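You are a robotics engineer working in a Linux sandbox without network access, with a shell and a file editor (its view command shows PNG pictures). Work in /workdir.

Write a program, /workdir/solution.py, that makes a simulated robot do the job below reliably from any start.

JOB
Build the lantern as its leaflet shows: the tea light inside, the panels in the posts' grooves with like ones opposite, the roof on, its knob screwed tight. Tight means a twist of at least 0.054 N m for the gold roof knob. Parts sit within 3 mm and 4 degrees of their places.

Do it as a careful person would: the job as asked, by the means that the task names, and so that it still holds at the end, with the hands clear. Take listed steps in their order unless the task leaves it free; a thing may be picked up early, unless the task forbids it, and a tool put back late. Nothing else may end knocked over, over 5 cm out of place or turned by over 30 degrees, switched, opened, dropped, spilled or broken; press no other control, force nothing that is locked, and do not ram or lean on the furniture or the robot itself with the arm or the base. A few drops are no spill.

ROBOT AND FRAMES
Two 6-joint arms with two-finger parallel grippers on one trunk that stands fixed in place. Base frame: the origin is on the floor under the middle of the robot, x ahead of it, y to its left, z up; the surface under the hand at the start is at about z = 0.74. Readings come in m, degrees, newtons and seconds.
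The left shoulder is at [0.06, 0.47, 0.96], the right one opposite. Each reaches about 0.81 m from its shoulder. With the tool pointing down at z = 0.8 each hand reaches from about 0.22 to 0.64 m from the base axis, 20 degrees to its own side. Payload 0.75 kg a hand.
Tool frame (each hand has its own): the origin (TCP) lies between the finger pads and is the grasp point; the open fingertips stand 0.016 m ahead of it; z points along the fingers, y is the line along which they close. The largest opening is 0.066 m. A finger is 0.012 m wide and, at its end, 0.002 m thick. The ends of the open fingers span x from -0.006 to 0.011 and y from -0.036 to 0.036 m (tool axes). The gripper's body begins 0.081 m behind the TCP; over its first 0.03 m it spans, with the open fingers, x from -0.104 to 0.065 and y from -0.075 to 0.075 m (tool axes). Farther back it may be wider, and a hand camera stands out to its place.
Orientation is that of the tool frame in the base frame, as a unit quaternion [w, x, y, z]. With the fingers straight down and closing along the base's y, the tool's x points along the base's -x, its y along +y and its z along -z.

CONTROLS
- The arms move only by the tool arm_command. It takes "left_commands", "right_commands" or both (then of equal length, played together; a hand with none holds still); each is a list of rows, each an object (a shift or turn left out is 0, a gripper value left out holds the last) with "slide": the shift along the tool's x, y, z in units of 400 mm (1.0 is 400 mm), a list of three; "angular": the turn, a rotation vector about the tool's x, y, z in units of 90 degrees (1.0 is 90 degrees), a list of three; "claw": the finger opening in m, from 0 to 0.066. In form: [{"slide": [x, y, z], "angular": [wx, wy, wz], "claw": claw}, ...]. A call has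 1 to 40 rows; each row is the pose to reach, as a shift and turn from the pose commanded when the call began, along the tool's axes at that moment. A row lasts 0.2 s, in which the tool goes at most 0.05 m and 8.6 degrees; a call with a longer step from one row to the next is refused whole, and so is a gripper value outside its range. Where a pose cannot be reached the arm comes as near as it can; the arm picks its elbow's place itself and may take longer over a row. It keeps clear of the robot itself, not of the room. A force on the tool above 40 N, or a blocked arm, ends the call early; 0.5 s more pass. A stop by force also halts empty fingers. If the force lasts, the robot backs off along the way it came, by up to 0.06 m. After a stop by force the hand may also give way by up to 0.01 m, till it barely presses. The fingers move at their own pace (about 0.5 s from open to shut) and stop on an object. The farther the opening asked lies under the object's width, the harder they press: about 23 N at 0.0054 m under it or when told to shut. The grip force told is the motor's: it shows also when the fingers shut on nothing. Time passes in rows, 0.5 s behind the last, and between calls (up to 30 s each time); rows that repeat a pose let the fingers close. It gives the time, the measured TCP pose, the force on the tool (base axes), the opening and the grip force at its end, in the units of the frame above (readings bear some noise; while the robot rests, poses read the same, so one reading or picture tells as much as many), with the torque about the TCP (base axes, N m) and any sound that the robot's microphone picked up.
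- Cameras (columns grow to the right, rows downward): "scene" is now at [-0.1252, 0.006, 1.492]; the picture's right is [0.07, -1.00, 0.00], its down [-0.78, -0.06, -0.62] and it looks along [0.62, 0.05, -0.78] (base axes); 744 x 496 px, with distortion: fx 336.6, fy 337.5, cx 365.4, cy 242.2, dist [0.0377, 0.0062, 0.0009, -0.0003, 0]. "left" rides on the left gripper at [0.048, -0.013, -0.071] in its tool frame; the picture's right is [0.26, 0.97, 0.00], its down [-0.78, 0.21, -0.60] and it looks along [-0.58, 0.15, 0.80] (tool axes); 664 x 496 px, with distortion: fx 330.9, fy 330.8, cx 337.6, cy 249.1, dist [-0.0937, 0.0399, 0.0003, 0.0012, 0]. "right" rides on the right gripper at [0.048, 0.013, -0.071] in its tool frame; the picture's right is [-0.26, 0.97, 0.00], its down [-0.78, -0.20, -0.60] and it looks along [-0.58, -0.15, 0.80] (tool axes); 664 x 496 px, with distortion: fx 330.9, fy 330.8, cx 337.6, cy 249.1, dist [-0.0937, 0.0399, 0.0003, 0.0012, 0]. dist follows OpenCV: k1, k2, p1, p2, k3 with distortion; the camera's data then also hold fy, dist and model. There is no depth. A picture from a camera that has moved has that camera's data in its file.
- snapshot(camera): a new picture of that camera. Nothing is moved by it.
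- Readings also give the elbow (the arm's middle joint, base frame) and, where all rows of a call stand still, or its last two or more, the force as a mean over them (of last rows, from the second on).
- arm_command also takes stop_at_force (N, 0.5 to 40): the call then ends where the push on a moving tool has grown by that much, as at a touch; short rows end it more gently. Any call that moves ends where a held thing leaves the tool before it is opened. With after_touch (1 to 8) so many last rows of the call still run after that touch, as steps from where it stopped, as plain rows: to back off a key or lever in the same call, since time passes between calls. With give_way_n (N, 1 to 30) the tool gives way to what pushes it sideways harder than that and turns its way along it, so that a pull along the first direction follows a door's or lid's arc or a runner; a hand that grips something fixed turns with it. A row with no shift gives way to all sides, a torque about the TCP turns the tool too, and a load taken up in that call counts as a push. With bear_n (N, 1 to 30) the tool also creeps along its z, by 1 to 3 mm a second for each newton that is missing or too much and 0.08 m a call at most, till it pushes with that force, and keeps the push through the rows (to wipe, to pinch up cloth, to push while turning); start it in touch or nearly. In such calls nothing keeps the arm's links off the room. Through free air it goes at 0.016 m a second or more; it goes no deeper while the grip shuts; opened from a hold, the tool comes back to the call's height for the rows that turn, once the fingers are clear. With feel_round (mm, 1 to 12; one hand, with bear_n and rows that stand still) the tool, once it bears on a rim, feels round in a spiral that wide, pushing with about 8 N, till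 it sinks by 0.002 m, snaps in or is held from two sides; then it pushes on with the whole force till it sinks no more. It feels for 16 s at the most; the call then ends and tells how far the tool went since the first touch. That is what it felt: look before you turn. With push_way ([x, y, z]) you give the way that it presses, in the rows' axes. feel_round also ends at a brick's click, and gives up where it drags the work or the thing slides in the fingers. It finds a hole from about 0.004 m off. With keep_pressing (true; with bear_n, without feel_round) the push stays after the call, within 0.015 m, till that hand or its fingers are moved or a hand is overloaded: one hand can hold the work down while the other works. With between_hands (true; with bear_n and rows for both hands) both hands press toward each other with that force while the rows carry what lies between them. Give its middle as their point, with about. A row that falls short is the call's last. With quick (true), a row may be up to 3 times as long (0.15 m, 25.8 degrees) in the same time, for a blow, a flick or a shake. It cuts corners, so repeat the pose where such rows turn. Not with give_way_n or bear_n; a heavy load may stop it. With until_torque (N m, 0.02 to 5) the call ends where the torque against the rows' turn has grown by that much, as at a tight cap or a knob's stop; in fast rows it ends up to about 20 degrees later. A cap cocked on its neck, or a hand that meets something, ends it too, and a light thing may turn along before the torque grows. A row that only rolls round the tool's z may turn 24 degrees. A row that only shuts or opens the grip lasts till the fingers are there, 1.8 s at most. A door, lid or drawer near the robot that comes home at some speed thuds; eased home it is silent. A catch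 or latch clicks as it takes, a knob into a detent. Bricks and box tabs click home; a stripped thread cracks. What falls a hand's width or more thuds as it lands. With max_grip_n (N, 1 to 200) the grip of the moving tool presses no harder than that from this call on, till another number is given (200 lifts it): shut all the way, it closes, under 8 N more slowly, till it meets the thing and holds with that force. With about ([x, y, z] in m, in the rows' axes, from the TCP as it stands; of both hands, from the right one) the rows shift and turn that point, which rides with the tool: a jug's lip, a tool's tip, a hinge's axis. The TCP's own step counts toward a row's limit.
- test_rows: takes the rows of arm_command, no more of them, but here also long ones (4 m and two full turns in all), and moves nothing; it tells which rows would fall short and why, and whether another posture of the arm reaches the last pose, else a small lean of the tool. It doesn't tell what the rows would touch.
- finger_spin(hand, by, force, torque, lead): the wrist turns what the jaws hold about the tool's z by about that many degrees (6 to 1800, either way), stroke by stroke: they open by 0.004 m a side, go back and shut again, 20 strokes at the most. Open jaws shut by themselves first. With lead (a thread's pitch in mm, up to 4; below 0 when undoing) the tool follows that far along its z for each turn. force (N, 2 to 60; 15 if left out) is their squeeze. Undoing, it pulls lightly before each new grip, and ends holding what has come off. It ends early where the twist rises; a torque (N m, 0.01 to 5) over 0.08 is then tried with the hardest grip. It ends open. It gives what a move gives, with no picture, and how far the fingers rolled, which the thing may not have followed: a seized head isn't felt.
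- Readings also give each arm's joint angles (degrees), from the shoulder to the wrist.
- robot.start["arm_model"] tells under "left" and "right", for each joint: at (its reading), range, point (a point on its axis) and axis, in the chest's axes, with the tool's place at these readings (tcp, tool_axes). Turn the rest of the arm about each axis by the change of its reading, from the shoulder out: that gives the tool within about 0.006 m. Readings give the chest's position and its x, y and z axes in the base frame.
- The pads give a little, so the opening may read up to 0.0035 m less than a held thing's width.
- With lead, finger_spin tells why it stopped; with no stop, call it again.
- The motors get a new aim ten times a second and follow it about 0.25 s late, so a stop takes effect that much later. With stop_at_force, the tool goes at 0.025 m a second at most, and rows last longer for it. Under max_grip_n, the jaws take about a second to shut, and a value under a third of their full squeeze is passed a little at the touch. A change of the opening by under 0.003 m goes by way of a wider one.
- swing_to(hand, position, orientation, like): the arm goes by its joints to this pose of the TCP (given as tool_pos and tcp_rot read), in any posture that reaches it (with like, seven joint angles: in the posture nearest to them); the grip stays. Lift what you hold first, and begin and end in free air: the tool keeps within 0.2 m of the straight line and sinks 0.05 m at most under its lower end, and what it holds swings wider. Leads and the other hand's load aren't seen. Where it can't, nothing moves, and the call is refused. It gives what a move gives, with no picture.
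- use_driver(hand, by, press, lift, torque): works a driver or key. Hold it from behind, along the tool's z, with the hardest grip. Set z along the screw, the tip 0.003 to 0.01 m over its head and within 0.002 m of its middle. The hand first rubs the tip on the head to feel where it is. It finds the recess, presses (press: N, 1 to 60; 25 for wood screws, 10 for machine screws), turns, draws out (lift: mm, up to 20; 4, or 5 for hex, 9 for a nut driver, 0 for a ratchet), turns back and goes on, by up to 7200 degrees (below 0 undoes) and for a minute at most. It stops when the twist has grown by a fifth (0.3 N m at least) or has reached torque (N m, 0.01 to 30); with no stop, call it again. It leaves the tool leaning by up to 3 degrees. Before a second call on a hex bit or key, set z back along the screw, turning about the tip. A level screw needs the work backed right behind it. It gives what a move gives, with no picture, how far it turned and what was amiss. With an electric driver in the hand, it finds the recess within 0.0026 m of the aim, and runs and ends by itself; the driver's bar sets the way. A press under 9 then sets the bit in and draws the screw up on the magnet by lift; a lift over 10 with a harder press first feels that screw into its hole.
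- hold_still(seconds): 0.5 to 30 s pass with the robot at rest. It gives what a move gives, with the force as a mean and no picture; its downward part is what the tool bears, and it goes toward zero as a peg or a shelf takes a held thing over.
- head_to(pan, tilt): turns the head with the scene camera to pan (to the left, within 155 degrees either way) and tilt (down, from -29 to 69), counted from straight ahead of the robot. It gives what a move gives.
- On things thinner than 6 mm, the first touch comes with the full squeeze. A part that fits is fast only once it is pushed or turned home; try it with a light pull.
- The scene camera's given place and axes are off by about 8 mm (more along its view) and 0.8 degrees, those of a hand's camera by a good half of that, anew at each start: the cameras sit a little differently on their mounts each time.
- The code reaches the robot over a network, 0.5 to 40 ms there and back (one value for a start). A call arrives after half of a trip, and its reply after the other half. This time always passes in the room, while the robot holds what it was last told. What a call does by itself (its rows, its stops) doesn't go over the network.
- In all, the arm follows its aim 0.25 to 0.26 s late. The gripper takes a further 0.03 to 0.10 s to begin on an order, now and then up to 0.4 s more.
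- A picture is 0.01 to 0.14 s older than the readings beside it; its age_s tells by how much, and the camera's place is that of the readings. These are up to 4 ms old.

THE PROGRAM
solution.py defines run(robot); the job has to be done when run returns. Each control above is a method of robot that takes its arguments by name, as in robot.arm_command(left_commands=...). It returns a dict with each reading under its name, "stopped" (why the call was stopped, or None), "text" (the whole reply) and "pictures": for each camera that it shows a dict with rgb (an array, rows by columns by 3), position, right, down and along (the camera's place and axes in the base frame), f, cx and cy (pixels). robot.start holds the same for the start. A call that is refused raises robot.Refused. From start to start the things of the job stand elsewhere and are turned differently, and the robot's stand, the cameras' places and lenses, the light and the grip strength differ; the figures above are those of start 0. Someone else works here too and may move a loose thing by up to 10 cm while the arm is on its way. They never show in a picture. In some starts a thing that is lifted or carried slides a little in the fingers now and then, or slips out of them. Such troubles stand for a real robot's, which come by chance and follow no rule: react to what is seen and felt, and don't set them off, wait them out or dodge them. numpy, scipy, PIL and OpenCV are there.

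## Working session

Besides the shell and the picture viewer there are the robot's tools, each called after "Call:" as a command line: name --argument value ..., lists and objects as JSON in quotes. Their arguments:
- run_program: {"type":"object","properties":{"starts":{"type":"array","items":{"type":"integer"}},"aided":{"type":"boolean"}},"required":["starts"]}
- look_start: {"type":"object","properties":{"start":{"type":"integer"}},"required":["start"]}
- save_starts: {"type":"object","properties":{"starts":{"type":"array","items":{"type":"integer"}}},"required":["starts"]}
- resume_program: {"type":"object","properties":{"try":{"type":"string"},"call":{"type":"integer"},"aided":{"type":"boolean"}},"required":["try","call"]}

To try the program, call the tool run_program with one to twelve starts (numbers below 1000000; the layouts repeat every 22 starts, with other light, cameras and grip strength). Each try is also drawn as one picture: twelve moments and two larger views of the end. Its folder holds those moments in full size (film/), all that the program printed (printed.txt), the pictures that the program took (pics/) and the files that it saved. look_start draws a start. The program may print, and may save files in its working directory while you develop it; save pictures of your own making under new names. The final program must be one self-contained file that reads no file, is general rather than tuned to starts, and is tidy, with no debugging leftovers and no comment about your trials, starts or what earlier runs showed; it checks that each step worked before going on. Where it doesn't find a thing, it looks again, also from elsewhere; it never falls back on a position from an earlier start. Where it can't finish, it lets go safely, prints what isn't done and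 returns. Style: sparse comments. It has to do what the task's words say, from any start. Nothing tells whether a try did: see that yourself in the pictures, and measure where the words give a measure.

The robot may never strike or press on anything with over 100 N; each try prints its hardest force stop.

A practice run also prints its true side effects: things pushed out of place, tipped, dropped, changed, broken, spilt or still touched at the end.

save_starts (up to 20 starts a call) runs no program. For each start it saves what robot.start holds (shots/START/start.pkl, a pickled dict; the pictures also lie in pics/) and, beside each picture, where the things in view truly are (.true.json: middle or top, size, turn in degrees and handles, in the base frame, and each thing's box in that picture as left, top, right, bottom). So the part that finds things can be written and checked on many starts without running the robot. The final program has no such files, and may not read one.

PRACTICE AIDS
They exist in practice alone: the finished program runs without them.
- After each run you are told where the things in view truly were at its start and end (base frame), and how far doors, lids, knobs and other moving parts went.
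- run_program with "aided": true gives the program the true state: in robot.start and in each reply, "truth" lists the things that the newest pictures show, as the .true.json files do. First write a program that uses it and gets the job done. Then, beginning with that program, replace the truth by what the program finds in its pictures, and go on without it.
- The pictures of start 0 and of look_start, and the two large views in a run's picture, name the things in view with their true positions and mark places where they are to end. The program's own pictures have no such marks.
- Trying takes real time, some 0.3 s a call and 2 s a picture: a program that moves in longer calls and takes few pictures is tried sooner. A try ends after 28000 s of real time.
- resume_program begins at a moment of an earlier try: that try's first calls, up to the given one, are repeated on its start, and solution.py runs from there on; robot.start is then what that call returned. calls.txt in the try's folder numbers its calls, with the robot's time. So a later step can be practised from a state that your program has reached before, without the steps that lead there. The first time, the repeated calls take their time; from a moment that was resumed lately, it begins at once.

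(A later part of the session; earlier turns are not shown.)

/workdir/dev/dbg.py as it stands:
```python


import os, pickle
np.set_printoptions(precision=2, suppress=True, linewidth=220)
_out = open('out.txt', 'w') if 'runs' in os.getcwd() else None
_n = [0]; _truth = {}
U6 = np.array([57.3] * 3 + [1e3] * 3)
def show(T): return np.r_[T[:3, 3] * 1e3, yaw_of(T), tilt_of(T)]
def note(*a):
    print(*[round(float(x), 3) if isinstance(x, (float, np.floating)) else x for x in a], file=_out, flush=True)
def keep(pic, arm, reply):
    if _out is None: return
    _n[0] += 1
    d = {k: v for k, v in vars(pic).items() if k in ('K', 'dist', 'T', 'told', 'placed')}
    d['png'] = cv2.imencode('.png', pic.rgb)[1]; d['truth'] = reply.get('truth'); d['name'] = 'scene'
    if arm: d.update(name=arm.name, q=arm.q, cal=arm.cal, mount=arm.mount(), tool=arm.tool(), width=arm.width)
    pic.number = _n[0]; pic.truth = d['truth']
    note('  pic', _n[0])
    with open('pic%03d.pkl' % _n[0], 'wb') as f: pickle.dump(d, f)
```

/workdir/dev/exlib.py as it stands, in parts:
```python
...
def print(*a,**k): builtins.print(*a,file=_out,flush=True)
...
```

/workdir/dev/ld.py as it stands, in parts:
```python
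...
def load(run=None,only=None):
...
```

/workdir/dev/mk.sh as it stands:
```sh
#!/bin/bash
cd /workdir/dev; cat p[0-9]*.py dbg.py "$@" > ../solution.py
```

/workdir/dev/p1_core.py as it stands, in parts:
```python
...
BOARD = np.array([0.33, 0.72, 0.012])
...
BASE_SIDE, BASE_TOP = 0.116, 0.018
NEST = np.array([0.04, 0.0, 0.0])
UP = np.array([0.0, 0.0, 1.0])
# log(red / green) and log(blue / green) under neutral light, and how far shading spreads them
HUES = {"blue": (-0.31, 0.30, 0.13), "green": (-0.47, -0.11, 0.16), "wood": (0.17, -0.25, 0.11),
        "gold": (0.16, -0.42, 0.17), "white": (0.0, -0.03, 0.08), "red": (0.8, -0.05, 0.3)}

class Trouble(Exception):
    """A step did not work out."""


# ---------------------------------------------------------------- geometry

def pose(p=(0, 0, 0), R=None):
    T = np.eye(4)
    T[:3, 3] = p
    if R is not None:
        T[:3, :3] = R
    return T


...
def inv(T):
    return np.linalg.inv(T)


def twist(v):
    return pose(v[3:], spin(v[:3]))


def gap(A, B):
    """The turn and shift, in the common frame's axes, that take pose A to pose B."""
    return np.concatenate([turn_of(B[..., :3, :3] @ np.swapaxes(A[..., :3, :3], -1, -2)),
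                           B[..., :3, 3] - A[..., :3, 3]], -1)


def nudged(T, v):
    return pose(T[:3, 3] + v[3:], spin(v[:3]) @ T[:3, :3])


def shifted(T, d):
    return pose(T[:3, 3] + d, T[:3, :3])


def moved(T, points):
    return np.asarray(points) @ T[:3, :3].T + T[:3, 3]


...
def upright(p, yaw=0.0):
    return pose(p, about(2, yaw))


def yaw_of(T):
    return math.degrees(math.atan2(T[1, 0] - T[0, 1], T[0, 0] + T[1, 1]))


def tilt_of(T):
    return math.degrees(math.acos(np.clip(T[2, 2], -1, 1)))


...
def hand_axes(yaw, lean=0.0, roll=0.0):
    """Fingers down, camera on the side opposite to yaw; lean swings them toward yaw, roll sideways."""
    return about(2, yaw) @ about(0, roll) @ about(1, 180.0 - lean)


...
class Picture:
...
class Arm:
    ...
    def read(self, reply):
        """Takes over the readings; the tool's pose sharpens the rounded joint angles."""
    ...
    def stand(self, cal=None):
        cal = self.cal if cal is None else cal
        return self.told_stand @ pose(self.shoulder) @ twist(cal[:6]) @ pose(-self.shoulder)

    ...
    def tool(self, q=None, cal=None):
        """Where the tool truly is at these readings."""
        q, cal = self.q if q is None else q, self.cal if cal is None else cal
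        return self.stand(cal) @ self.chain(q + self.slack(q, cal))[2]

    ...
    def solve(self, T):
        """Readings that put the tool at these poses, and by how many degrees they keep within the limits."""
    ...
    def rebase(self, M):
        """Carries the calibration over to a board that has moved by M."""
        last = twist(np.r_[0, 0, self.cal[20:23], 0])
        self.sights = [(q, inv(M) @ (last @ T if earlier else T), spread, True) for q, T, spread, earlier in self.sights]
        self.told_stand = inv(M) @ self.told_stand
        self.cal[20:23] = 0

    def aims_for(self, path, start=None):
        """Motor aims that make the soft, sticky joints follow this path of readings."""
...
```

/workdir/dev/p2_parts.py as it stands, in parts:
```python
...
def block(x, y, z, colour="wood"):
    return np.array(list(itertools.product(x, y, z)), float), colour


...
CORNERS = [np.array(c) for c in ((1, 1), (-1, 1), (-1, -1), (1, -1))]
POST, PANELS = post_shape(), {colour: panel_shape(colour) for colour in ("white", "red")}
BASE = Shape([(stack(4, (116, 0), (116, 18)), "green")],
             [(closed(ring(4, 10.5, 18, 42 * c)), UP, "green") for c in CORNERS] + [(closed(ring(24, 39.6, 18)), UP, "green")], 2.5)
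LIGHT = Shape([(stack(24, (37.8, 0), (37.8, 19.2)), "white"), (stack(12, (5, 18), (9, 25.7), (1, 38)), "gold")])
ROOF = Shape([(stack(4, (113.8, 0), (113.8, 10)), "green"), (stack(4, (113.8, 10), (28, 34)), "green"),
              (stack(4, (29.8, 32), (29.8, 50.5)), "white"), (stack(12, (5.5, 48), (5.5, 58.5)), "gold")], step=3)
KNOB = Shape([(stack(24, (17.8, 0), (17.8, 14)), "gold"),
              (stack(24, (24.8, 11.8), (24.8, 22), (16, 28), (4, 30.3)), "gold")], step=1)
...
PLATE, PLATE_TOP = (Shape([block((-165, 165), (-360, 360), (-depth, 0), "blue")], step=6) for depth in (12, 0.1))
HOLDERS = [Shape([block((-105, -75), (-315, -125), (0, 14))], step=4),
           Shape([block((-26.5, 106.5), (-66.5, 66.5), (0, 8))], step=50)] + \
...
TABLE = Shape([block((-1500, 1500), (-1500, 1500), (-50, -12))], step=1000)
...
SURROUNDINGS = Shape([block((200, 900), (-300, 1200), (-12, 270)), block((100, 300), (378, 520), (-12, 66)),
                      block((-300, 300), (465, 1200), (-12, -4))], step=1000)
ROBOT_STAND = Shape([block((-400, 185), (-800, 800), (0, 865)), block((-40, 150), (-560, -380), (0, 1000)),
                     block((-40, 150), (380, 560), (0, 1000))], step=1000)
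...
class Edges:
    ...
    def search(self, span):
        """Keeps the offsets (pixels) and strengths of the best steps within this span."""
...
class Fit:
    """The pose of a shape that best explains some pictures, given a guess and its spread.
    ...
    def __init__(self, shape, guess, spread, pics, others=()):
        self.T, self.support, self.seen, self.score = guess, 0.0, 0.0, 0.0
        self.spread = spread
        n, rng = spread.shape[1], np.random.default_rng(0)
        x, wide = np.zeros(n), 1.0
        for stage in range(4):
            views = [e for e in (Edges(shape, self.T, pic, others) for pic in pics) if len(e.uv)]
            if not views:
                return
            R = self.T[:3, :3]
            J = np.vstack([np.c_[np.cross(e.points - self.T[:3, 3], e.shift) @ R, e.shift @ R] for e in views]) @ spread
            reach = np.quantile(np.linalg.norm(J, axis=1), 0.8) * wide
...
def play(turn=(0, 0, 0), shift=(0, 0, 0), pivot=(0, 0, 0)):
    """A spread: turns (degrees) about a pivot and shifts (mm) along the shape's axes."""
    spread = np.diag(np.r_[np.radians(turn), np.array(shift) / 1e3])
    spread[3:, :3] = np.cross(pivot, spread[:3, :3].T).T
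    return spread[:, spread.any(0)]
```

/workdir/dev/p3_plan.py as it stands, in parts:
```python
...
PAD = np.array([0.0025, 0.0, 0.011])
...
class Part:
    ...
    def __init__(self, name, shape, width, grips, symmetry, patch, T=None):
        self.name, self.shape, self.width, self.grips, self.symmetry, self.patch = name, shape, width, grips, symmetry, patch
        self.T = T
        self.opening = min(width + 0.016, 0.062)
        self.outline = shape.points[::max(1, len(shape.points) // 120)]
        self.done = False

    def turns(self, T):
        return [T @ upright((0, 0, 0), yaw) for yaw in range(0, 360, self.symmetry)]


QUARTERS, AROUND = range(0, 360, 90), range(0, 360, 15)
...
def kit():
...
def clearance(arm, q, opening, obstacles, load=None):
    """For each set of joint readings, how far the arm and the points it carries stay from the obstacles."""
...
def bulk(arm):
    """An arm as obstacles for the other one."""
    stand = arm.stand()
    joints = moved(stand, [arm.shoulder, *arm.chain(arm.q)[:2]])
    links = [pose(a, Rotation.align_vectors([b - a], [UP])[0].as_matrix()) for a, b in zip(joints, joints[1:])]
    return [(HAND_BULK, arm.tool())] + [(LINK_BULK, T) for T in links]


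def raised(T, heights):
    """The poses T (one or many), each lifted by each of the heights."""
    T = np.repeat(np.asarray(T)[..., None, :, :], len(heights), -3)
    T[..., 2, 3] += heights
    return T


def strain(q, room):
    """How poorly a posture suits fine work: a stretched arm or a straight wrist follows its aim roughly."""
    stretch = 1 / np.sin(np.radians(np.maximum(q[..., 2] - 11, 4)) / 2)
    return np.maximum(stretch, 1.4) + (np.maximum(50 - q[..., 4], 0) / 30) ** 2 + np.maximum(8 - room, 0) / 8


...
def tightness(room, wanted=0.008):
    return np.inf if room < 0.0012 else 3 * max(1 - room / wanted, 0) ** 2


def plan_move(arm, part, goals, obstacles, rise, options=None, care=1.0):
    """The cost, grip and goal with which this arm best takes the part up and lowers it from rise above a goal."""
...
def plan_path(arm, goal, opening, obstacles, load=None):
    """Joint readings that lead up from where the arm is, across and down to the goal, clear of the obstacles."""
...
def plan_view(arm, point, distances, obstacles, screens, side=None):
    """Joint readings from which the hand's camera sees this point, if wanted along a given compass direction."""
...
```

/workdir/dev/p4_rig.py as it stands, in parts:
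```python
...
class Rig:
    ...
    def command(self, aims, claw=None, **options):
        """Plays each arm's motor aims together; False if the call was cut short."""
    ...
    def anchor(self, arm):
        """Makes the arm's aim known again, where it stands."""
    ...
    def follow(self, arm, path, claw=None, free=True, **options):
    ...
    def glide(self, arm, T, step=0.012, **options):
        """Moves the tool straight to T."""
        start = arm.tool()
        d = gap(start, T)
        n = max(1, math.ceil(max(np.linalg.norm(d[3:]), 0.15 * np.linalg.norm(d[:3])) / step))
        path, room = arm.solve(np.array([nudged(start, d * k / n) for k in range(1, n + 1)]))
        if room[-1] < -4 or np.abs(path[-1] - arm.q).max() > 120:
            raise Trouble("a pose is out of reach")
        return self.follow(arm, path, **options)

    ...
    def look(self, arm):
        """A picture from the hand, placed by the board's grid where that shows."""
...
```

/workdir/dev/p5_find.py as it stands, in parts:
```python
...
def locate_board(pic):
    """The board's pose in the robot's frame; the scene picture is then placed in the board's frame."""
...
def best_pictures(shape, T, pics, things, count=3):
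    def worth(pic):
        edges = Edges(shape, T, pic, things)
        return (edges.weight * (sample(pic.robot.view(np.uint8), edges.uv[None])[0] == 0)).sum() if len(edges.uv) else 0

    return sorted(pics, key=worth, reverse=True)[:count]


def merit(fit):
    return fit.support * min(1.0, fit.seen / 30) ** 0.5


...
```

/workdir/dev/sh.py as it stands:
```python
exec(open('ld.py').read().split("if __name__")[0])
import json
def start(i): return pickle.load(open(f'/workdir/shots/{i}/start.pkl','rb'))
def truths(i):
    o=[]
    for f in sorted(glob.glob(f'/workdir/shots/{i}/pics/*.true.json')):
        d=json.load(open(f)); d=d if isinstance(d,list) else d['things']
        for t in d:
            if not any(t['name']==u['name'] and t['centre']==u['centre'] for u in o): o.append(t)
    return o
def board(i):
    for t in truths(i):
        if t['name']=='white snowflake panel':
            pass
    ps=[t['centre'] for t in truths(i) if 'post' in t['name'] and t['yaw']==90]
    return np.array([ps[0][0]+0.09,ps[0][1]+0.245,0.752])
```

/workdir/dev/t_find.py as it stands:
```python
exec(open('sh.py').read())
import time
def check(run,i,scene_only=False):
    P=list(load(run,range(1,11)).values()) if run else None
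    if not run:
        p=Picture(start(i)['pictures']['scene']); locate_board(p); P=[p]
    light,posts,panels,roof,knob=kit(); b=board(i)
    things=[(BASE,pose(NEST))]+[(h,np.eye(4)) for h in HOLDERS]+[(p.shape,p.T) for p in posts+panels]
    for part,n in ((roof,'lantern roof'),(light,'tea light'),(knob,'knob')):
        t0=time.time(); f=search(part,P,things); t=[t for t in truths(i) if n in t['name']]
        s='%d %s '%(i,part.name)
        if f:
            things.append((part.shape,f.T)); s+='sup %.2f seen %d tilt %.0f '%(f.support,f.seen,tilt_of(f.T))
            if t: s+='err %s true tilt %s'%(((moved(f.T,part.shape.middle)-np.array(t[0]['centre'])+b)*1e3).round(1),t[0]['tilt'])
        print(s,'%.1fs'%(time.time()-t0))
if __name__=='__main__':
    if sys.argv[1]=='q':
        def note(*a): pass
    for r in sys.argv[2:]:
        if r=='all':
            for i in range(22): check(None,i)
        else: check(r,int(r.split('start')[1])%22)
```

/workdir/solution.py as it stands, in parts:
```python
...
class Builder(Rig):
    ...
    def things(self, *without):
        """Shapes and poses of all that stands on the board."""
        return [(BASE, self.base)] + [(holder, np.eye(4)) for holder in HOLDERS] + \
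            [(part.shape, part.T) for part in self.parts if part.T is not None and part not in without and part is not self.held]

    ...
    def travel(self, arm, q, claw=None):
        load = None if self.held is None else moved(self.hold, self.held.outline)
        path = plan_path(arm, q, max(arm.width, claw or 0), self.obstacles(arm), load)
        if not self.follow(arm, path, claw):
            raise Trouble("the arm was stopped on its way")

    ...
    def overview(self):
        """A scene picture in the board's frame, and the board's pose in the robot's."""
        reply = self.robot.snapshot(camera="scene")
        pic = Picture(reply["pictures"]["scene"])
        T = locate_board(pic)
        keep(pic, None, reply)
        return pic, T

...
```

```bash
cd /workdir/dev; sed -i 's/"gold": (0.16, -0.42, 0.17)/"gold": (0.16, -0.53, 0.15)/; s/"wood": (0.17, -0.25, 0.11)/"wood": (0.15, -0.24, 0.11)/' p1_core.py; python3 t_find.py q 016_start10 all | awk '{print}' | sed 's/true tilt/tt/; s/tea light/light/' | cut -c1-75 | paste - - - | sed 's/  */ /g'
cat > /tmp/l.py <<'E'
exec(open('sh.py').read())
def note(*a): pass
for run in ('016_start10','016_start21'):
    P=list(load(run).values()); light,posts,panels,roof,knob=kit()
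    for p in posts:
        th=[(BASE,pose(NEST))]+[(h,np.eye(4)) for h in HOLDERS]+[(o.shape,o.T) for o in posts+panels if o is not p]
        V=best_pictures(POST,p.T,P,th)
        F=[Fit(POST,upright(p.T[:3,3],y),play((0.7,0.7,2),(0.5,0.5,0)),V,th) for y in (0,90,180,-90)]
        print([v.number for v in V],np.array([f.support for f in F]),np.array([f.score for f in F]).round(),np.array([f.seen for f in F]).round(),show(max(F,key=lambda f:f.support).T))
    for p in panels:
        th=[(BASE,pose(NEST))]+[(h,np.eye(4)) for h in HOLDERS]+[(o.shape,o.T) for o in posts+panels if o is not p]
        V=best_pictures(p.shape,p.T,P,th)
        F=[Fit(PANELS[c],p.T,play((0.5,2,1),(0.7,2.5,0)),V,th) for c in ('white','red')]
        print([v.number for v in V],np.array([f.support for f in F]),np.array([f.seen for f in F]).round(),show(max(F,key=lambda f:f.support).T))
E
python3 /tmp/l.py
```

```text
10 roof sup 0.96 seen 929 tilt 0 err [-0. 0.1 0.2] tt 0 2.9s	10 light sup 0.89 seen 146 tilt 0 err [0.3 0.2 0. ] tt 0 0.9s	10 knob sup 0.74 seen 156 tilt 0 err [ 0.1 -0. 0.1] tt 0 0.8s
0 roof sup 0.84 seen 133 tilt 0 err [0.6 0.3 0.2] tt 0 0.6s	0 light sup 0.66 seen 26 tilt 0 err [ 0.8 -0.5 0. ] tt 0 0.1s	0 knob sup 0.97 seen 16 tilt 0 err [0.4 0.2 0.1] tt 0 0.1s
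1 roof sup 0.91 seen 151 tilt 0 err [ 1.1 -1.7 0.2] tt 0 0.3s	1 light sup 0.74 seen 30 tilt 0 err [ 2.4 -3.4 0. ] tt 0 0.1s	1 knob sup 0.81 seen 16 tilt 0 err [ 12.5 -3.5 -11.9] tt 0 0.1s
2 roof sup 0.80 seen 117 tilt 0 err [-0.2 0.7 0.2] tt 0 0.5s	2 light 0.2s	2 knob sup 0.98 seen 14 tilt 0 err [0.9 0.3 0.1] tt 0 0.1s
3 roof sup 0.88 seen 139 tilt 0 err [-0.3 0.7 0.2] tt 0 0.3s	3 light sup 0.68 seen 29 tilt 0 err [0.4 0.3 0. ] tt 0 0.1s	3 knob sup 0.77 seen 15 tilt 0 err [0.5 0.7 0.1] tt 0 0.2s
4 roof sup 0.79 seen 115 tilt 0 err [ 0.1 -1. 0.2] tt 0 0.5s	4 light sup 0.89 seen 18 tilt 27 err [ 2.1 -1.4 -0.5] tt 28 0.1s	4 knob 0.1s
5 roof sup 0.85 seen 143 tilt 0 err [-0.2 0.2 0.2] tt 0 0.5s	5 light sup 0.74 seen 27 tilt 0 err [0.5 0.9 0. ] tt 0 0.1s	5 knob sup 0.95 seen 17 tilt 0 err [0.5 0.1 0.1] tt 0 0.1s
6 roof sup 0.86 seen 130 tilt 0 err [0. 0. 0.2] tt 0 0.2s	6 light sup 0.68 seen 26 tilt 0 err [ 9.5 3.9 -6. ] tt 27 0.1s	6 knob sup 0.93 seen 16 tilt 0 err [0.7 0. 0.1] tt 0 0.1s
7 roof sup 0.80 seen 141 tilt 0 err [-0.6 0.6 0.2] tt 0 0.7s	7 light sup 0.65 seen 25 tilt 0 err [0.5 0.9 0. ] tt 0 0.2s	7 knob sup 0.61 seen 15 tilt 0 err [ 19.5 8.2 -11.9] tt 0 0.2s
8 roof sup 0.81 seen 114 tilt 0 err [0.7 1.1 0.2] tt 0 0.5s	8 light sup 0.91 seen 19 tilt 27 err [ 1.4 0.1 -0.4] tt 26 0.1s	8 knob 0.1s
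9 roof sup 0.87 seen 146 tilt 0 err [-0. 0.4 0.2] tt 0 0.5s	9 light sup 0.82 seen 27 tilt 0 err [0.6 0.7 0. ] tt 0 0.1s	9 knob 0.1s
10 roof sup 0.86 seen 136 tilt 0 err [ 0. -0.4 0.2] tt 0 0.3s	10 light sup 0.67 seen 16 tilt 0 err [ 0.5 -0.4 0. ] tt 0 0.2s	10 knob sup 0.85 seen 18 tilt 0 err [-1.9 -0.2 0.1] tt 0 0.1s
11 roof sup 0.86 seen 124 tilt 0 err [-0.1 -0.3 0.2] tt 0 0.3s	11 light sup 0.65 seen 23 tilt 0 err [0.5 0.3 0. ] tt 0 0.2s	11 knob sup 0.94 seen 15 tilt 0 err [1. 0.5 0.1] tt 0 0.1s
12 roof sup 0.86 seen 136 tilt 0 err [ 0.1 -0.2 0.2] tt 0 0.6s	12 light sup 0.69 seen 29 tilt 0 err [ 0.8 -0.3 0. ] tt 0 0.2s	12 knob sup 0.97 seen 18 tilt 0 err [ 0.5 -0.3 0.1] tt 0 0.1s
13 roof sup 0.85 seen 110 tilt 0 err [ 0.8 -0. 0.2] tt 0 0.8s	13 light sup 0.64 seen 19 tilt 0 err [0.2 0.8 0. ] tt 0 0.2s	13 knob sup 0.91 seen 13 tilt 0 err [-1.2 1.3 0.1] tt 0 0.1s
14 roof sup 0.83 seen 111 tilt 0 err [ 0.4 -0. 0.2] tt 0 0.3s	14 light sup 0.77 seen 25 tilt 0 err [1. 1.2 0. ] tt 0 0.1s	14 knob sup 0.85 seen 10 tilt 35 err [ 1.1 0.2 -0.9] tt 0 0.1s
15 roof sup 0.78 seen 133 tilt 0 err [ 0.6 -4.9 1.2] tt 7 0.5s	15 light 0.2s	15 knob 0.2s
16 roof sup 0.83 seen 131 tilt 0 err [-0.3 -0.1 0.2] tt 0 0.5s	16 light sup 0.69 seen 28 tilt 0 err [0.3 0.2 0. ] tt 0 0.1s	16 knob 0.2s
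17 roof sup 0.77 seen 135 tilt 0 err [-0.2 0.7 0.2] tt 0 0.5s	17 light sup 0.58 seen 25 tilt 0 err [1. 0.3 0. ] tt 0 0.1s	17 knob sup 0.88 seen 11 tilt 0 err [-1.4 -0.9 0.1] tt 0 0.1s
18 roof sup 0.80 seen 128 tilt 0 err [ 1.6 -3.7 1.2] tt 6 0.5s	18 light sup 0.63 seen 23 tilt 0 err [0.7 0.7 0. ] tt 0 0.2s	18 knob sup 0.93 seen 14 tilt 0 err [0.4 0.5 0.1] tt 0 0.1s
19 roof sup 0.88 seen 150 tilt 0 err [-0. 0.4 0.2] tt 0 0.3s	19 light sup 0.69 seen 30 tilt 0 err [ 0.6 -0. 0. ] tt 0 0.1s	19 knob sup 0.91 seen 17 tilt 0 err [1.2 0.2 0.1] tt 0 0.1s
20 roof sup 0.84 seen 107 tilt 0 err [-0.6 0.7 0.2] tt 0 0.6s	20 light sup 0.58 seen 21 tilt 0 err [ 1.7 -0.5 0. ] tt 0 0.2s	20 knob sup 0.93 seen 13 tilt 0 err [-0.1 0.2 0.1] tt 0 0.1s
21 roof sup 0.83 seen 147 tilt 0 err [ 0.3 -0. 0.2] tt 0 0.5s	21 light 0.1s	21 knob 0.1s
[10, 9, 8] [0.91 0.75 0.62 0.83] [556. 458. 299. 398.] [613. 614. 482. 479.] [ -90.03 -144.92    1.     -0.28    0.17]
[10, 7, 9] [0.76 0.55 0.41 0.57] [417. 317. 294. 394.] [548. 574. 721. 695.] [ -90.22 -195.03    1.      0.3     0.16]
[10, 9, 7] [0.55 0.76 0.54 0.38] [264. 379. 371. 256.] [483. 502. 691. 673.] [ -90.06 -245.05    1.     89.98    0.13]
[9, 10, 8] [0.63 0.44 0.59 0.77] [203. 196. 346. 355.] [322. 447. 587. 463.] [ -90.16 -295.08    1.    -89.78    0.14]
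[8, 7, 10] [0.91 0.17] [204. 204.] [  99.84 -149.99    0.      0.13    1.15]
[4, 3, 6] [0.81 0.15] [268. 268.] [100.08 150.01   0.    -0.33   1.32]
[8, 7, 10] [0.06 0.88] [311. 311.] [  60.13 -270.06    0.      0.13    1.32]
[4, 5, 3] [0.06 0.88] [321. 321.] [ 60.23 270.11   0.    -0.13   1.48]
[7, 10, 9] [0.89 0.72 0.6  0.82] [638. 535. 339. 441.] [714. 744. 566. 537.] [ -90.18 -144.96    1.      0.26    0.06]
[10, 9, 3] [0.84 0.64 0.53 0.72] [406. 311. 260. 357.] [482. 483. 487. 494.] [ -90.09 -194.82    1.      0.06    0.12]
[10, 9, 1] [0.58 0.83 0.66 0.46] [266. 357. 336. 245.] [457. 433. 507. 530.] [ -90.08 -244.98    1.     90.06    0.07]
[9, 1, 3] [0.54 0.36 0.46 0.62] [144. 108. 175. 207.] [268. 300. 381. 331.] [ -90.15 -295.2     1.    -89.12    0.15]
[7, 8, 6] [0.97 0.13] [440. 439.] [ 100.27 -150.14    0.     -0.13    1.43]
[4, 2, 3] [0.95 0.15] [320. 320.] [100.34 149.97   0.     0.21   1.34]
[8, 10, 3] [0.09 0.79] [247. 247.] [  60.38 -270.02    0.      0.37    1.67]
[5, 4, 2] [0.06 0.9 ] [305. 304.] [ 59.98 270.2    0.     0.1    1.15]
```

```bash
cd /workdir/dev; cat > p6_build.py <<'E'


# ---------------------------------------------------------------- the job

WORK_PLACE = np.array([0.39, -0.25])
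LIGHT_SEAT, POST_SEAT, PANEL_SEAT, POST_TOP, ROOF_SEAT, KNOB_SEAT = 0.0115, 0.005, 0.018, 0.118, 0.110, 0.0505
STANDING_POST, STANDING_PANEL = play((1, 1, 2), (0.6, 0.6, 0)), play((0.5, 2, 1), (0.7, 2.5, 0))


class Builder(Rig):
    def __init__(self, robot):
        super().__init__(robot)
        self.light, self.posts, self.panels, self.roof, self.knob = kit()
        self.parts = [self.light, *self.posts, *self.panels, self.roof, self.knob]
        self.base = pose(NEST)
        self.board = self.home = None
        self.held = self.hold = None
        self.pictures = []

    def things(self, *without):
        """Shapes and poses of all that stands on the board."""
        return [(holder, np.eye(4)) for holder in HOLDERS] + [(BASE, self.base)] * (BASE not in without) + \
            [(part.shape, part.T) for part in self.parts if part.T is not None and part not in without and part is not self.held]

    def obstacles(self, arm, *without):
        other = self.left if arm is self.right else self.right
        return self.things(*without) + bulk(other) + [(PLATE, np.eye(4)), (TABLE, np.eye(4)), (ROBOT_STAND, arm.stand()),
                                                      (SURROUNDINGS, inv(self.board) @ self.home)]

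    def travel(self, arm, q, claw=None):
        load = None if self.held is None else moved(self.hold, self.held.outline)
        path = plan_path(arm, q, max(arm.width, claw or 0), self.obstacles(arm), load)
        if not self.follow(arm, path, claw):
            raise Trouble("the arm was stopped on its way")

    def park(self, arm):
        q = arm.solve(arm.stand() @ pose([0.29, -0.56 * arm.sign, 1.03], hand_axes(0)))[0]
        if np.abs(q - arm.q).max() > 5:
            self.travel(arm, q)

    def view(self, arm, point, distances=(0.27, 0.32), side=None):
        self.travel(arm, plan_view(arm, np.asarray(point), distances, self.obstacles(arm), self.things(), side), 0.066)
        return self.look(arm)

    def overview(self):
        """A scene picture in the board's frame, and the board's pose in the robot's."""
        reply = self.robot.snapshot(camera="scene")
        pic = Picture(reply["pictures"]["scene"])
        T = locate_board(pic)
        keep(pic, None, reply)
        return pic, T

    # ---- finding the kit

    def survey(self):
        self.board = self.home = locate_board(Picture(self.robot.start["pictures"]["scene"]))
        for arm in self.arms:
            arm.told_stand = inv(self.board)
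        for arm in sorted(self.arms, key=lambda a: -abs(a.tool()[1, 3])):
            self.park(arm)
        pic, self.board = self.overview()
        self.home, self.pictures = self.board, [pic]
        for arm, views in ((self.left, (((0.04, 0.03), -30), ((0.0, 0.06), -110), ((0.12, 0.24), 100), ((-0.08, 0.25), 170))),
                           (self.right, (((0.04, -0.03), 30), ((0.0, -0.06), 110), ((0.12, -0.22), -100), ((-0.08, -0.22), 170),
                                         ((-0.09, -0.2), -20)))):
            arm.told_stand = inv(self.board)
            self.pictures += [self.view(arm, (x, y, 0), side=side) for (x, y), side in views]
            self.park(arm)
        for post in self.posts:
            self.identify(post, [(POST, upright(post.T[:3, 3], yaw)) for yaw in QUARTERS], STANDING_POST)
        for panel in self.panels:
            self.identify(panel, [(shape, panel.T) for shape in PANELS.values()], STANDING_PANEL)
        for part in (self.roof, self.light, self.knob):
            self.settle(part, search(part, self.pictures, self.things(part)))

    def identify(self, part, kinds, spread):
        """Tells which of these shapes and poses the part in a holder has."""
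        things = self.things(part)
        views = best_pictures(part.shape, part.T, self.pictures, things, 4)
        fits = [Fit(shape, T, spread, views, things) for shape, T in kinds]
        best = max(fits, key=lambda fit: fit.score - 0.55 * fit.seen)
        part.shape = kinds[fits.index(best)][0]
        self.settle(part, best if best.support > 0.4 else None)

    def settle(self, part, fit):
        part.T, part.play = (fit.T, fit.given) if fit else (None, None)
        note("found", part.name, fit and show(fit.T), fit and fit.support)

    def find(self, part):
        """Looks for a part that is not where it was, first from above and then from the hands."""
        last, part.T = part.T, None
        raise Trouble("cannot find the " + part.name)

    # ---- sliding the board

    def slide_board(self, target):
        """Squeezes the board's ends between both hands and slides it to this pose in the robot's frame."""
        for _ in range(4):
            M = inv(self.board) @ target
            if np.linalg.norm(M[:2, 3]) < 0.025 and abs(yaw_of(M)) < 5:
                return
            goals = self.plan_squeeze(M)
            for arm, T in goals.items():
                self.travel(arm, arm.solve(shifted(T, 0.04 * UP))[0], 0)
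                self.look(arm)
                self.glide(arm, T, 0.008)
            self.push_board(goals, M)
            for arm in self.arms:
                self.glide(arm, shifted(arm.tool(), [0, -0.012 * arm.sign, 0.003]))
                self.glide(arm, shifted(arm.tool(), [0, -0.02 * arm.sign, 0.13]), 0.025)
            board = self.overview()[1]
            for arm in self.arms:
                arm.rebase(inv(self.board) @ board)
            self.board = board
        raise Trouble("the board does not slide")

    def plan_squeeze(self, M):
        def hand(arm, x, roll):
            R = hand_axes(0, 0, arm.sign * roll)
            return pose([x, -arm.sign * (BOARD[1] / 2 + 0.009), -0.006] - R @ [0.003, 0, 0.016], R)

        def cost(arm, T):
            column = arm.solve(raised(T, (0, 0.02, 0.04, 0.08)))[0]
            q, room = arm.solve(np.array([T, M @ T]))
            free = clearance(arm, column, 0, self.things() + [(SURROUNDINGS, inv(self.board) @ self.home)]).min()
            after = clearance(arm, q[1], 0, [(SURROUNDINGS, inv(self.board) @ self.home)])[0]
            return np.inf if room.min() < 0 else tightness(min(free, after + 0.01), 0.015) + 0.2 * strain(q, room).mean()

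        options = []
        for x in np.arange(-0.13, 0.135, 0.01):
            picks = [min(((cost(arm, hand(arm, x, roll)) + abs(roll - 30) / 30, roll) for roll in (24, 30, 40))) for arm in self.arms]
            options.append((picks[0][0] + picks[1][0] + 10 * abs(x), x, picks[0][1], picks[1][1]))
        total, x, *rolls = min(options)
        note("squeeze at", total, x, rolls)
        if total == np.inf:
            raise Trouble("no room to take hold of the board")
        return {arm: hand(arm, x, roll) for arm, roll in zip(self.arms, rolls)}

    def push_board(self, goals, M):
        way = gap(np.eye(4), M)
        steps = math.ceil(max(np.linalg.norm(way[3:]), 0.4 * abs(way[2])) / 0.025)
        stages = [(0.013, 0), (0.026, 0)] + [(0.026, k / steps) for k in range(1, steps + 1)] + [(0.005, 1)]
        last, lift = dict(goals), dict.fromkeys(goals, 0.0)
        for squeeze, share in stages:
            aims = {}
            for arm, T in goals.items():
                lift[arm] = np.clip(lift[arm] + 0.6 * (T[2, 3] - arm.tool()[2, 3]), -0.006, 0.008)
                goal = twist(way * share) @ shifted(T, [0, arm.sign * squeeze, lift[arm]])
                path = arm.solve(np.array([nudged(last[arm], gap(last[arm], goal) * k / 4) for k in range(5)]))[0]
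                aims[arm], last[arm] = arm.aims_for(path[1:], path[0]), goal
            ok = self.command(aims)
            note("  push", *[x for arm in goals for x in (gap(last[arm], arm.tool())[3:] * 1e3, lift[arm] * 1e3, arm.force.round())])
            if not ok:
                return

    # ---- taking and placing

    def pick(self, arm, part, goals, rise, options=None, care=1.0):
        """Takes the part in a grip that suits one of the goals, and returns that goal."""
        for _ in range(5):
            cost, grip, goal = plan_move(arm, part, goals, self.obstacles(arm, part), rise, options, care)
            if grip is None:
                raise OutOfReach("the " + part.name + " is out of reach")
            note("plan", part.name, cost, show(part.T), "->", show(goal), "lean", tilt_of(grip) - 180, moved(grip, PAD) * 1e3)
            planned = part.T
            self.travel(arm, arm.solve(shifted(planned @ grip, 0.04 * UP))[0], part.opening)
            fit = Fit(part.shape, planned, part.play, [self.look(arm)], self.things(part))
            note("close fit", show(fit.T), fit.support, fit.seen)
            if merit(fit) < 0.45:
                self.find(part)
                continue
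            part.T = fit.T
            if np.linalg.norm(gap(planned, fit.T) * ([0.06] * 3 + [1] * 3)) < 0.006:
                break
        else:
            raise Trouble("the " + part.name + " does not stay in place")
        T = part.T @ grip
        self.glide(arm, shifted(T, 0.008 * UP))
        self.glide(arm, T, 0.004)
        note("at grip", gap(T, arm.tool()) * U6)
        if np.linalg.norm(gap(T, arm.tool())[3:]) > 0.002:
            self.glide(arm, T, 0.004)
            note("at grip", gap(T, arm.tool()) * U6)
        self.grip(arm, 0)
        note("width", arm.width * 1e3, gap(T, arm.tool()) * U6)
        if not part.width - 0.004 < arm.width < part.width + 0.003:
            self.let_go(arm, part.opening)
            raise Trouble("the " + part.name + " was not gripped")
        off = moved(inv(arm.tool()), T[:3, 3])
        self.held, self.hold = part, pose(off * [1, 0, 1]) @ inv(grip)
        return goal

    def let_go(self, arm, opening):
        if self.held:
            self.held.T, self.held = arm.tool() @ self.hold, None
        self.grip(arm, opening)
        self.glide(arm, shifted(arm.tool(), 0.045 * UP))

    def carry(self, arm, T, step=0.005, **options):
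        done = self.glide(arm, T @ inv(self.hold), step, **options)
        note("  carry", T[2, 3] * 1e3, gap(T, arm.tool() @ self.hold) * U6, arm.force.round(), round(arm.width * 1e3, 1))
        return done

    def track(self, arm):
        """Looks how the held part sits in the fingers."""
        pic, part = self.look(arm), self.held
        R, p = self.hold[:3, :3], self.hold[:3, 3]
        to_part = np.block([[R.T, np.zeros((3, 3))], [-R.T @ np.cross(np.eye(3), p), R.T]])
        best = None
        for wide in (1, 4):
            spread = to_part @ play((1.2, 2.5 * wide, 1.2), (1.5 * wide, 0.6, 1.5 * wide), PAD)
            fit = Fit(part.shape, arm.tool() @ self.hold, spread, [pic], self.things())
            note("held fit", gap(self.hold, inv(arm.tool()) @ fit.T) * U6, fit.support, fit.seen)
            best = fit if best is None or fit.support > best.support + 0.05 else best
            if best.support > 0.62:
                break
        if merit(best) < 0.35:
            raise Trouble("the " + part.name + " is not seen in the fingers")
        self.hold = inv(arm.tool()) @ best.T
        return pic

    def insert(self, arm, goal, mouth, anchor, depth=0.002):
        """Lowers the held part into an opening whose mouth lies this far above the goal.

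        The anchor tells from a picture where the thing with the opening is; the goal is given in its frame."""
        self.travel(arm, arm.solve(shifted(anchor(None) @ goal, (mouth + 0.014) * UP) @ inv(self.hold))[0])
        for attempt in range(9):
            if attempt < 3 or attempt % 2 == 0:
                pic = self.track(arm)
                T = anchor(pic) @ goal
            self.carry(arm, shifted(T, (mouth + 0.004) * UP))
            self.carry(arm, shifted(T, max(mouth - 0.008, -depth) * UP), 0.003, free=False)
            if (arm.tool() @ self.hold)[2, 3] < T[2, 3] + mouth - 0.003:
                break
            self.carry(arm, shifted(T, (mouth + 0.012) * UP), free=False)
        else:
            raise Trouble("the " + self.held.name + " does not go in")
        for push in (depth, depth + 0.003, depth + 0.008):
            if (arm.tool() @ self.hold)[2, 3] > T[2, 3] + 0.001:
                self.carry(arm, shifted(T, -push * UP), 0.008, free=False)
        return T

    def base_in(self, pic):
        if pic is not None:
            fit = Fit(BASE, self.base, play((0, 0, 0.3), (0.4, 0.4, 0)), [pic],
                      self.things(BASE) + [(self.held.shape, self.arm.tool() @ self.hold)])
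            note("base fit", show(fit.T), fit.support, fit.seen)
            if merit(fit) > 0.45:
                self.base = fit.T
        return self.base

    def check(self, arm, part, T, spread, slack=0.002):
        """Looks whether the part that was let go stands at T."""
        fit = Fit(part.shape, T, spread, [self.look(arm)], self.things(part))
        off = np.linalg.norm(moved(fit.T, part.shape.middle) - moved(T, part.shape.middle))
        note("check", part.name, gap(T, fit.T) * U6, fit.support, fit.seen)
        part.done = merit(fit) > 0.4 and off < slack and tilt_of(fit.T) < 3
        part.T, part.play = fit.T, spread
        if not part.done:
            raise Trouble("the " + part.name + " is not in its place")

    def fit_part(self, part, goals, mouth, spread, slack=0.002):
        """Fetches a part and seats it at one of the goals, which are given in the base's frame."""
        arm = self.arm = self.right
        goal = inv(self.base) @ self.pick(arm, part, [self.base @ T for T in goals], mouth + 0.014)
        T = self.insert(arm, goal, mouth, self.base_in)
        self.let_go(arm, part.width + 0.012)
        self.check(arm, part, T, spread, slack)
        return goal

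    def put_light(self):
        self.fit_part(self.light, self.light.turns(pose(UP * LIGHT_SEAT)), BASE_TOP - LIGHT_SEAT, play((4, 4, 0), (1.5, 1.5, 2)))

    def put_post(self, post):
        goals = [upright(np.r_[0.042 * corner, POST_SEAT], 90 * k) for k, corner in enumerate(CORNERS)]
        self.fit_part(post, self.vacant(goals), BASE_TOP - POST_SEAT, play((1.5, 1.5, 2), (0.5, 0.5, 4)), 0.0028)

    def put_panel(self, panel):
        yaw = 0 if panel.shape is PANELS["white"] else 90
        goals = [upright((0, 0, 0), yaw + turn) @ pose((0.042, 0, PANEL_SEAT)) for turn in (0, 180)]
        self.fit_part(panel, [T for goal in self.vacant(goals) for T in panel.turns(goal)], POST_TOP - PANEL_SEAT,
                      play((1, 1.5, 1), (1, 1, 4)), 0.0028)

    def put_roof(self):
        self.fit_part(self.roof, self.roof.turns(pose(UP * ROOF_SEAT)), POST_TOP - ROOF_SEAT, play((2, 2, 2), (2, 2, 3)), 0.003)

    def vacant(self, goals):
        taken = np.array([part.T[:2, 3] for part in self.parts if part.done] + [(1, 1)])
        return [T for T in goals if np.linalg.norm(taken - (self.base @ T)[:2, 3], axis=1).min() > 0.01]

    def move_in(self):
        x, y = self.home[:2, 3]
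        self.slide_board(upright([max(WORK_PLACE[0], x - 0.13), max(WORK_PLACE[1], y - 0.33), self.home[2, 3]]))
        self.park(self.left)

    def move_back(self):
        self.slide_board(shifted(self.home, [-0.008, -0.01, 0]))
        for arm in self.arms:
            self.park(arm)
E
python3 - <<'E'
s=open('/workdir/dev/p1_core.py').read()
s=s.replace('''    """A step did not work out."""
''','''    """A step did not work out."""


class OutOfReach(Trouble):
    """No grip of this arm serves."""
''')
open('/workdir/dev/p1_core.py','w').write(s)
s=open('/workdir/dev/p2_parts.py').read()
s=s.replace("        self.spread = spread\n","        self.spread = self.given = spread\n")
open('/workdir/dev/p2_parts.py','w').write(s)
s=open('/workdir/dev/p3_plan.py').read()
s=s.replace("        self.T = T\n        self.opening","        self.T, self.play = T, None\n        self.opening")
open('/workdir/dev/p3_plan.py','w').write(s)
E
cat >> dbg.py <<'E'
    if d['truth'] and arm and _B: tell(d['truth'])
_B = []
def tell(truth):
    b = _B[0]; base = [t for t in truth if t['name'] == 'lantern base']
    if base: _truth['base'] = base[0]
    if 'base' not in _truth: return
    B = upright(np.array(_truth['base']['centre']) - [0, 0, 0.009], _truth['base']['yaw'] + 90); s = ''
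    for t in truth:
        p = moved(inv(B), t['centre']) * 1e3
        if np.abs(p[:2]).max() < 70 and any(n in t['name'] for n in ('light', 'post', 'panel', 'roof')):
            line = '%s(%.0f %.0f z%.0f y%.0f t%.0f) ' % (t['name'].split()[-1], p[0], p[1], (t['foot_top_z'][0] - 0.752) * 1e3, t['yaw'] - _truth['base']['yaw'] - 90, t['tilt'])
            if line not in _truth.setdefault('seen', set()): s += line; _truth['seen'].add(line)
    if s: note('    TRUE', s)
class Counted:
    def __init__(s, robot, n=0): s.r, s.n, s.start, s.Refused = robot, n, robot.start, robot.Refused
    def __getattr__(s, k):
        def call(**a):
            s.n += 1; return getattr(s.r, k)(**a)
        return call
def shapes(): return [POST, LIGHT, ROOF, KNOB, *PANELS.values()]
def save(b, tag):
    d = {k: v for k, v in vars(b).items() if k not in ('robot', 'pictures', 'reply')}
    class P(pickle.Pickler):
        def persistent_id(s, o): return shapes().index(o) if isinstance(o, Shape) else None
        def reducer_override(s, o): return (globals_new, (type(o).__name__,), vars(o)) if isinstance(o, (Arm, Part)) and 0 else NotImplemented
    flat = dict(d); arms = [vars(a) for a in b.arms]; parts = [vars(p) for p in b.parts]
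    for k in ('left', 'right', 'arms', 'arm', 'light', 'posts', 'panels', 'roof', 'knob', 'parts'): flat.pop(k, None)
    flat['held'] = b.parts.index(b.held) if b.held else None
    with open('state_%s.pkl' % tag, 'wb') as f: P(f).dump((flat, arms, parts, b.robot.n, dict(_truth), b.robot.start['arm_model'] if 'arm_model' in b.robot.start else None))
    note('=== state', tag, 'call', b.robot.n, 't', b.reply['time_s'])
def restore(robot, path):
    class U(pickle.Unpickler):
        def persistent_load(s, i): return shapes()[i]
    flat, arms, parts, n, tr, _ = U(open(path, 'rb')).load()
    b = Builder.__new__(Builder); vars(b).update(flat); b.robot = Counted(robot, n); b.reply = robot.start; b.pictures = []
    b.left, b.right = b.arms = [Arm.__new__(Arm) for _ in arms]
    for a, v in zip(b.arms, arms): vars(a).update(v)
    b.light, b.posts, b.panels, b.roof, b.knob = kit(); b.parts = [b.light, *b.posts, *b.panels, b.roof, b.knob]
    for p, v in zip(b.parts, parts): vars(p).update({k: x for k, x in v.items() if k not in ('grips',)})
    b.held = None if b.held is None else b.parts[b.held]; b.arm = b.right
    _truth.update(tr); _B.append(b); return b
E
cat > e11.py <<'E'


def run(robot):
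    b = Builder(Counted(robot)); _B.append(b); b.survey(); save(b, 'survey')
    b.move_in(); save(b, 'in')
    b.put_light(); save(b, 'light')
    for k, p in enumerate(b.posts): b.put_post(p); save(b, 'post%d' % k)
    for k, p in enumerate(b.panels): b.put_panel(p); save(b, 'panel%d' % k)
    b.put_roof(); save(b, 'roof')
    b.move_back()
E
./mk.sh e11.py
```

```text
(no output)
```

Call:
run_program --starts '[0]' --aided true

```text
start 0: the program crashed; ended at 16 s after 7 calls; force stops 0; side effects: none; picture: runs/017_start0/film.png
truly, at the start (base frame, m): battery tea light middle [0.46, -0.081, 0.771], turned 3.0 degrees; grooved corner post middle [0.41, -0.125, 0.809], turned 0.0 degrees; grooved corner post middle [0.41, -0.175, 0.809], turned 0.0 degrees; grooved corner post middle [0.41, -0.225, 0.809], turned 90.0 degrees; grooved corner post middle [0.41, -0.275, 0.809], turned -90.0 degrees; white snowflake panel middle [0.599, 0.17, 0.8], turned -90.0 degrees; red star panel middle [0.559, -0.25, 0.8], turned -90.0 degrees; white snowflake panel middle [0.599, -0.13, 0.8], turned -90.0 degrees; red star panel middle [0.559, 0.29, 0.8], turned -90.0 degrees; lantern roof middle [0.403, 0.241, 0.781], turned -149.0 degrees; gold roof knob middle [0.356, 0.063, 0.767], turned -175.0 degrees; blue project board middle [0.5, 0.02, 0.754], turned -90.0 degrees; lantern base middle [0.54, 0.02, 0.761], turned -90.0 degrees
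truly, at the end (base frame, m): battery tea light middle [0.46, -0.081, 0.771], turned 3.0 degrees; grooved corner post middle [0.41, -0.125, 0.809], turned 0.0 degrees; grooved corner post middle [0.41, -0.175, 0.809], turned 0.0 degrees; grooved corner post middle [0.41, -0.225, 0.809], turned 90.0 degrees; grooved corner post middle [0.41, -0.275, 0.809], turned -90.0 degrees; white snowflake panel middle [0.599, 0.17, 0.8], turned -90.0 degrees; red star panel middle [0.559, -0.25, 0.8], turned -90.0 degrees; white snowflake panel middle [0.599, -0.13, 0.8], turned -90.0 degrees; red star panel middle [0.559, 0.29, 0.8], turned -90.0 degrees; lantern roof middle [0.403, 0.241, 0.781], turned -149.0 degrees; gold roof knob middle [0.356, 0.063, 0.767], turned -175.0 degrees; lantern base middle [0.54, 0.02, 0.761], turned -90.0 degrees; blue project board middle [0.5, 0.02, 0.754], turned -90.0 degrees; address label middle [0.626, 0.46, 0.815], turned -90.0 degrees; lantern leaflet middle [0.813, 0.004, 0.873], turned -94.0 degrees; label feeder middle [0.666, 0.46, 0.777], turned -90.0 degrees
truly, parts that move: red mailer right front ear turns from 90 (shut) to 0 (open) degrees: -0 at the start, -0 to -0 on the way, -0 at the end; red mailer right wall top turns from 90 (shut) to 0 (open) degrees: 0 at the start, 0 to 0 on the way, 0 at the end; red mailer right outer wall turns from 90 (shut) to 0 (open) degrees: -0 at the start, -0 to -0 on the way, -0 at the end; red mailer right inner wall turns from 90 (shut) to 0 (open) degrees: 0 at the start, 0 to 0 on the way, 0 at the end; red mailer front wall turns from 90 (shut) to 0 (open) degrees: 0 at the start, 0 to 0 on the way, 0 at the end
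nge(1, len(across) + 1) / len(across)) ** 0.6
  r = _umath_linalg.det(a, signature=signature)
Traceback (most recent call last):
  File "solution.py", line 1438, in run
    b = Builder(Counted(robot)); _B.append(b); b.survey(); save(b, 'survey')
                                               ~~~~~~~~^^
  File "solution.py", line 1142, in survey
    self.pictures += [self.view(arm, (x, y, 0), side=side) for (x, y), side in views]
                      ~~~~~~~~~^^^^^^^^^^^^^^^^^^^^^^^^^^^
  File "solution.py", line 1117, in view
    self.travel(arm, plan_view(arm, np.asarray(point), distances, self.obstacles(arm), self.things(), side), 0.066)
    ~~~~~~~~~~~^^^^^^^^^^^^^^^^^^^^^^^^^^^^^^^^^^^^^^^^^^^^^^^^^^^^^^^^^^^^^^^^^^^^^^^^^^^^^^^^^^^^^^^^^^^^^^^^^^^^
  File "solution.py", line 1108, in travel
    if not self.follow(arm, path, claw):
           ~~~~~~~~~~~^^^^^^^^^^^^^^^^^
  File "solution.py", line 926, in follow
    start, aims = arm.q, arm.spaced(arm.aims_for(np.asarray(path)))
                         ~~~~~~~~~~^^^^^^^^^^^^^^^^^^^^^^^^^^^^^^^^
  File "solution.py", line 431, in spaced
    step = gap(T[:-1], T[1:])
  File "solution.py", line 69, in gap
    return np.concatenate([turn_of(B[..., :3, :3] @ np.swapaxes(A[..., :3, :3], -1, -2)),
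                           ~~~~~~~^^^^^^^^^^^^^^^^^^^^^^^^^^^^^^^^^^^^^^^^^^^^^^^^^^^^^^
  File "solution.py", line 44, in turn_of
    return Rotation.from_matrix(R).as_rotvec()
           ~~~~~~~~~~~~~~~~~~~~^^^
  File "scipy/spatial/transform/_rotation.pyx", line 1159, in scipy.spatial.transform._rotation.Rotation.from_matrix
numpy.linalg.LinAlgError: SVD did not converge
```

```bash
cd /workdir/runs; sed -n '/=== state survey/,$p' 017_start0/out.txt | grep -v "^  pic" | head -90; cat 017_start0/printed.txt | tail
```

```text
  File "solution.py", line 44, in turn_of
    return Rotation.from_matrix(R).as_rotvec()
           ~~~~~~~~~~~~~~~~~~~~^^^
  File "scipy/spatial/transform/_rotation.pyx", line 1159, in scipy.spatial.transform._rotation.Rotation.from_matrix
    u, s, vh = gufunc(a, signature=signature)
               ~~~~~~^^^^^^^^^^^^^^^^^^^^^^^^
    raise LinAlgError("SVD did not converge")
numpy.linalg.LinAlgError: SVD did not converge
```

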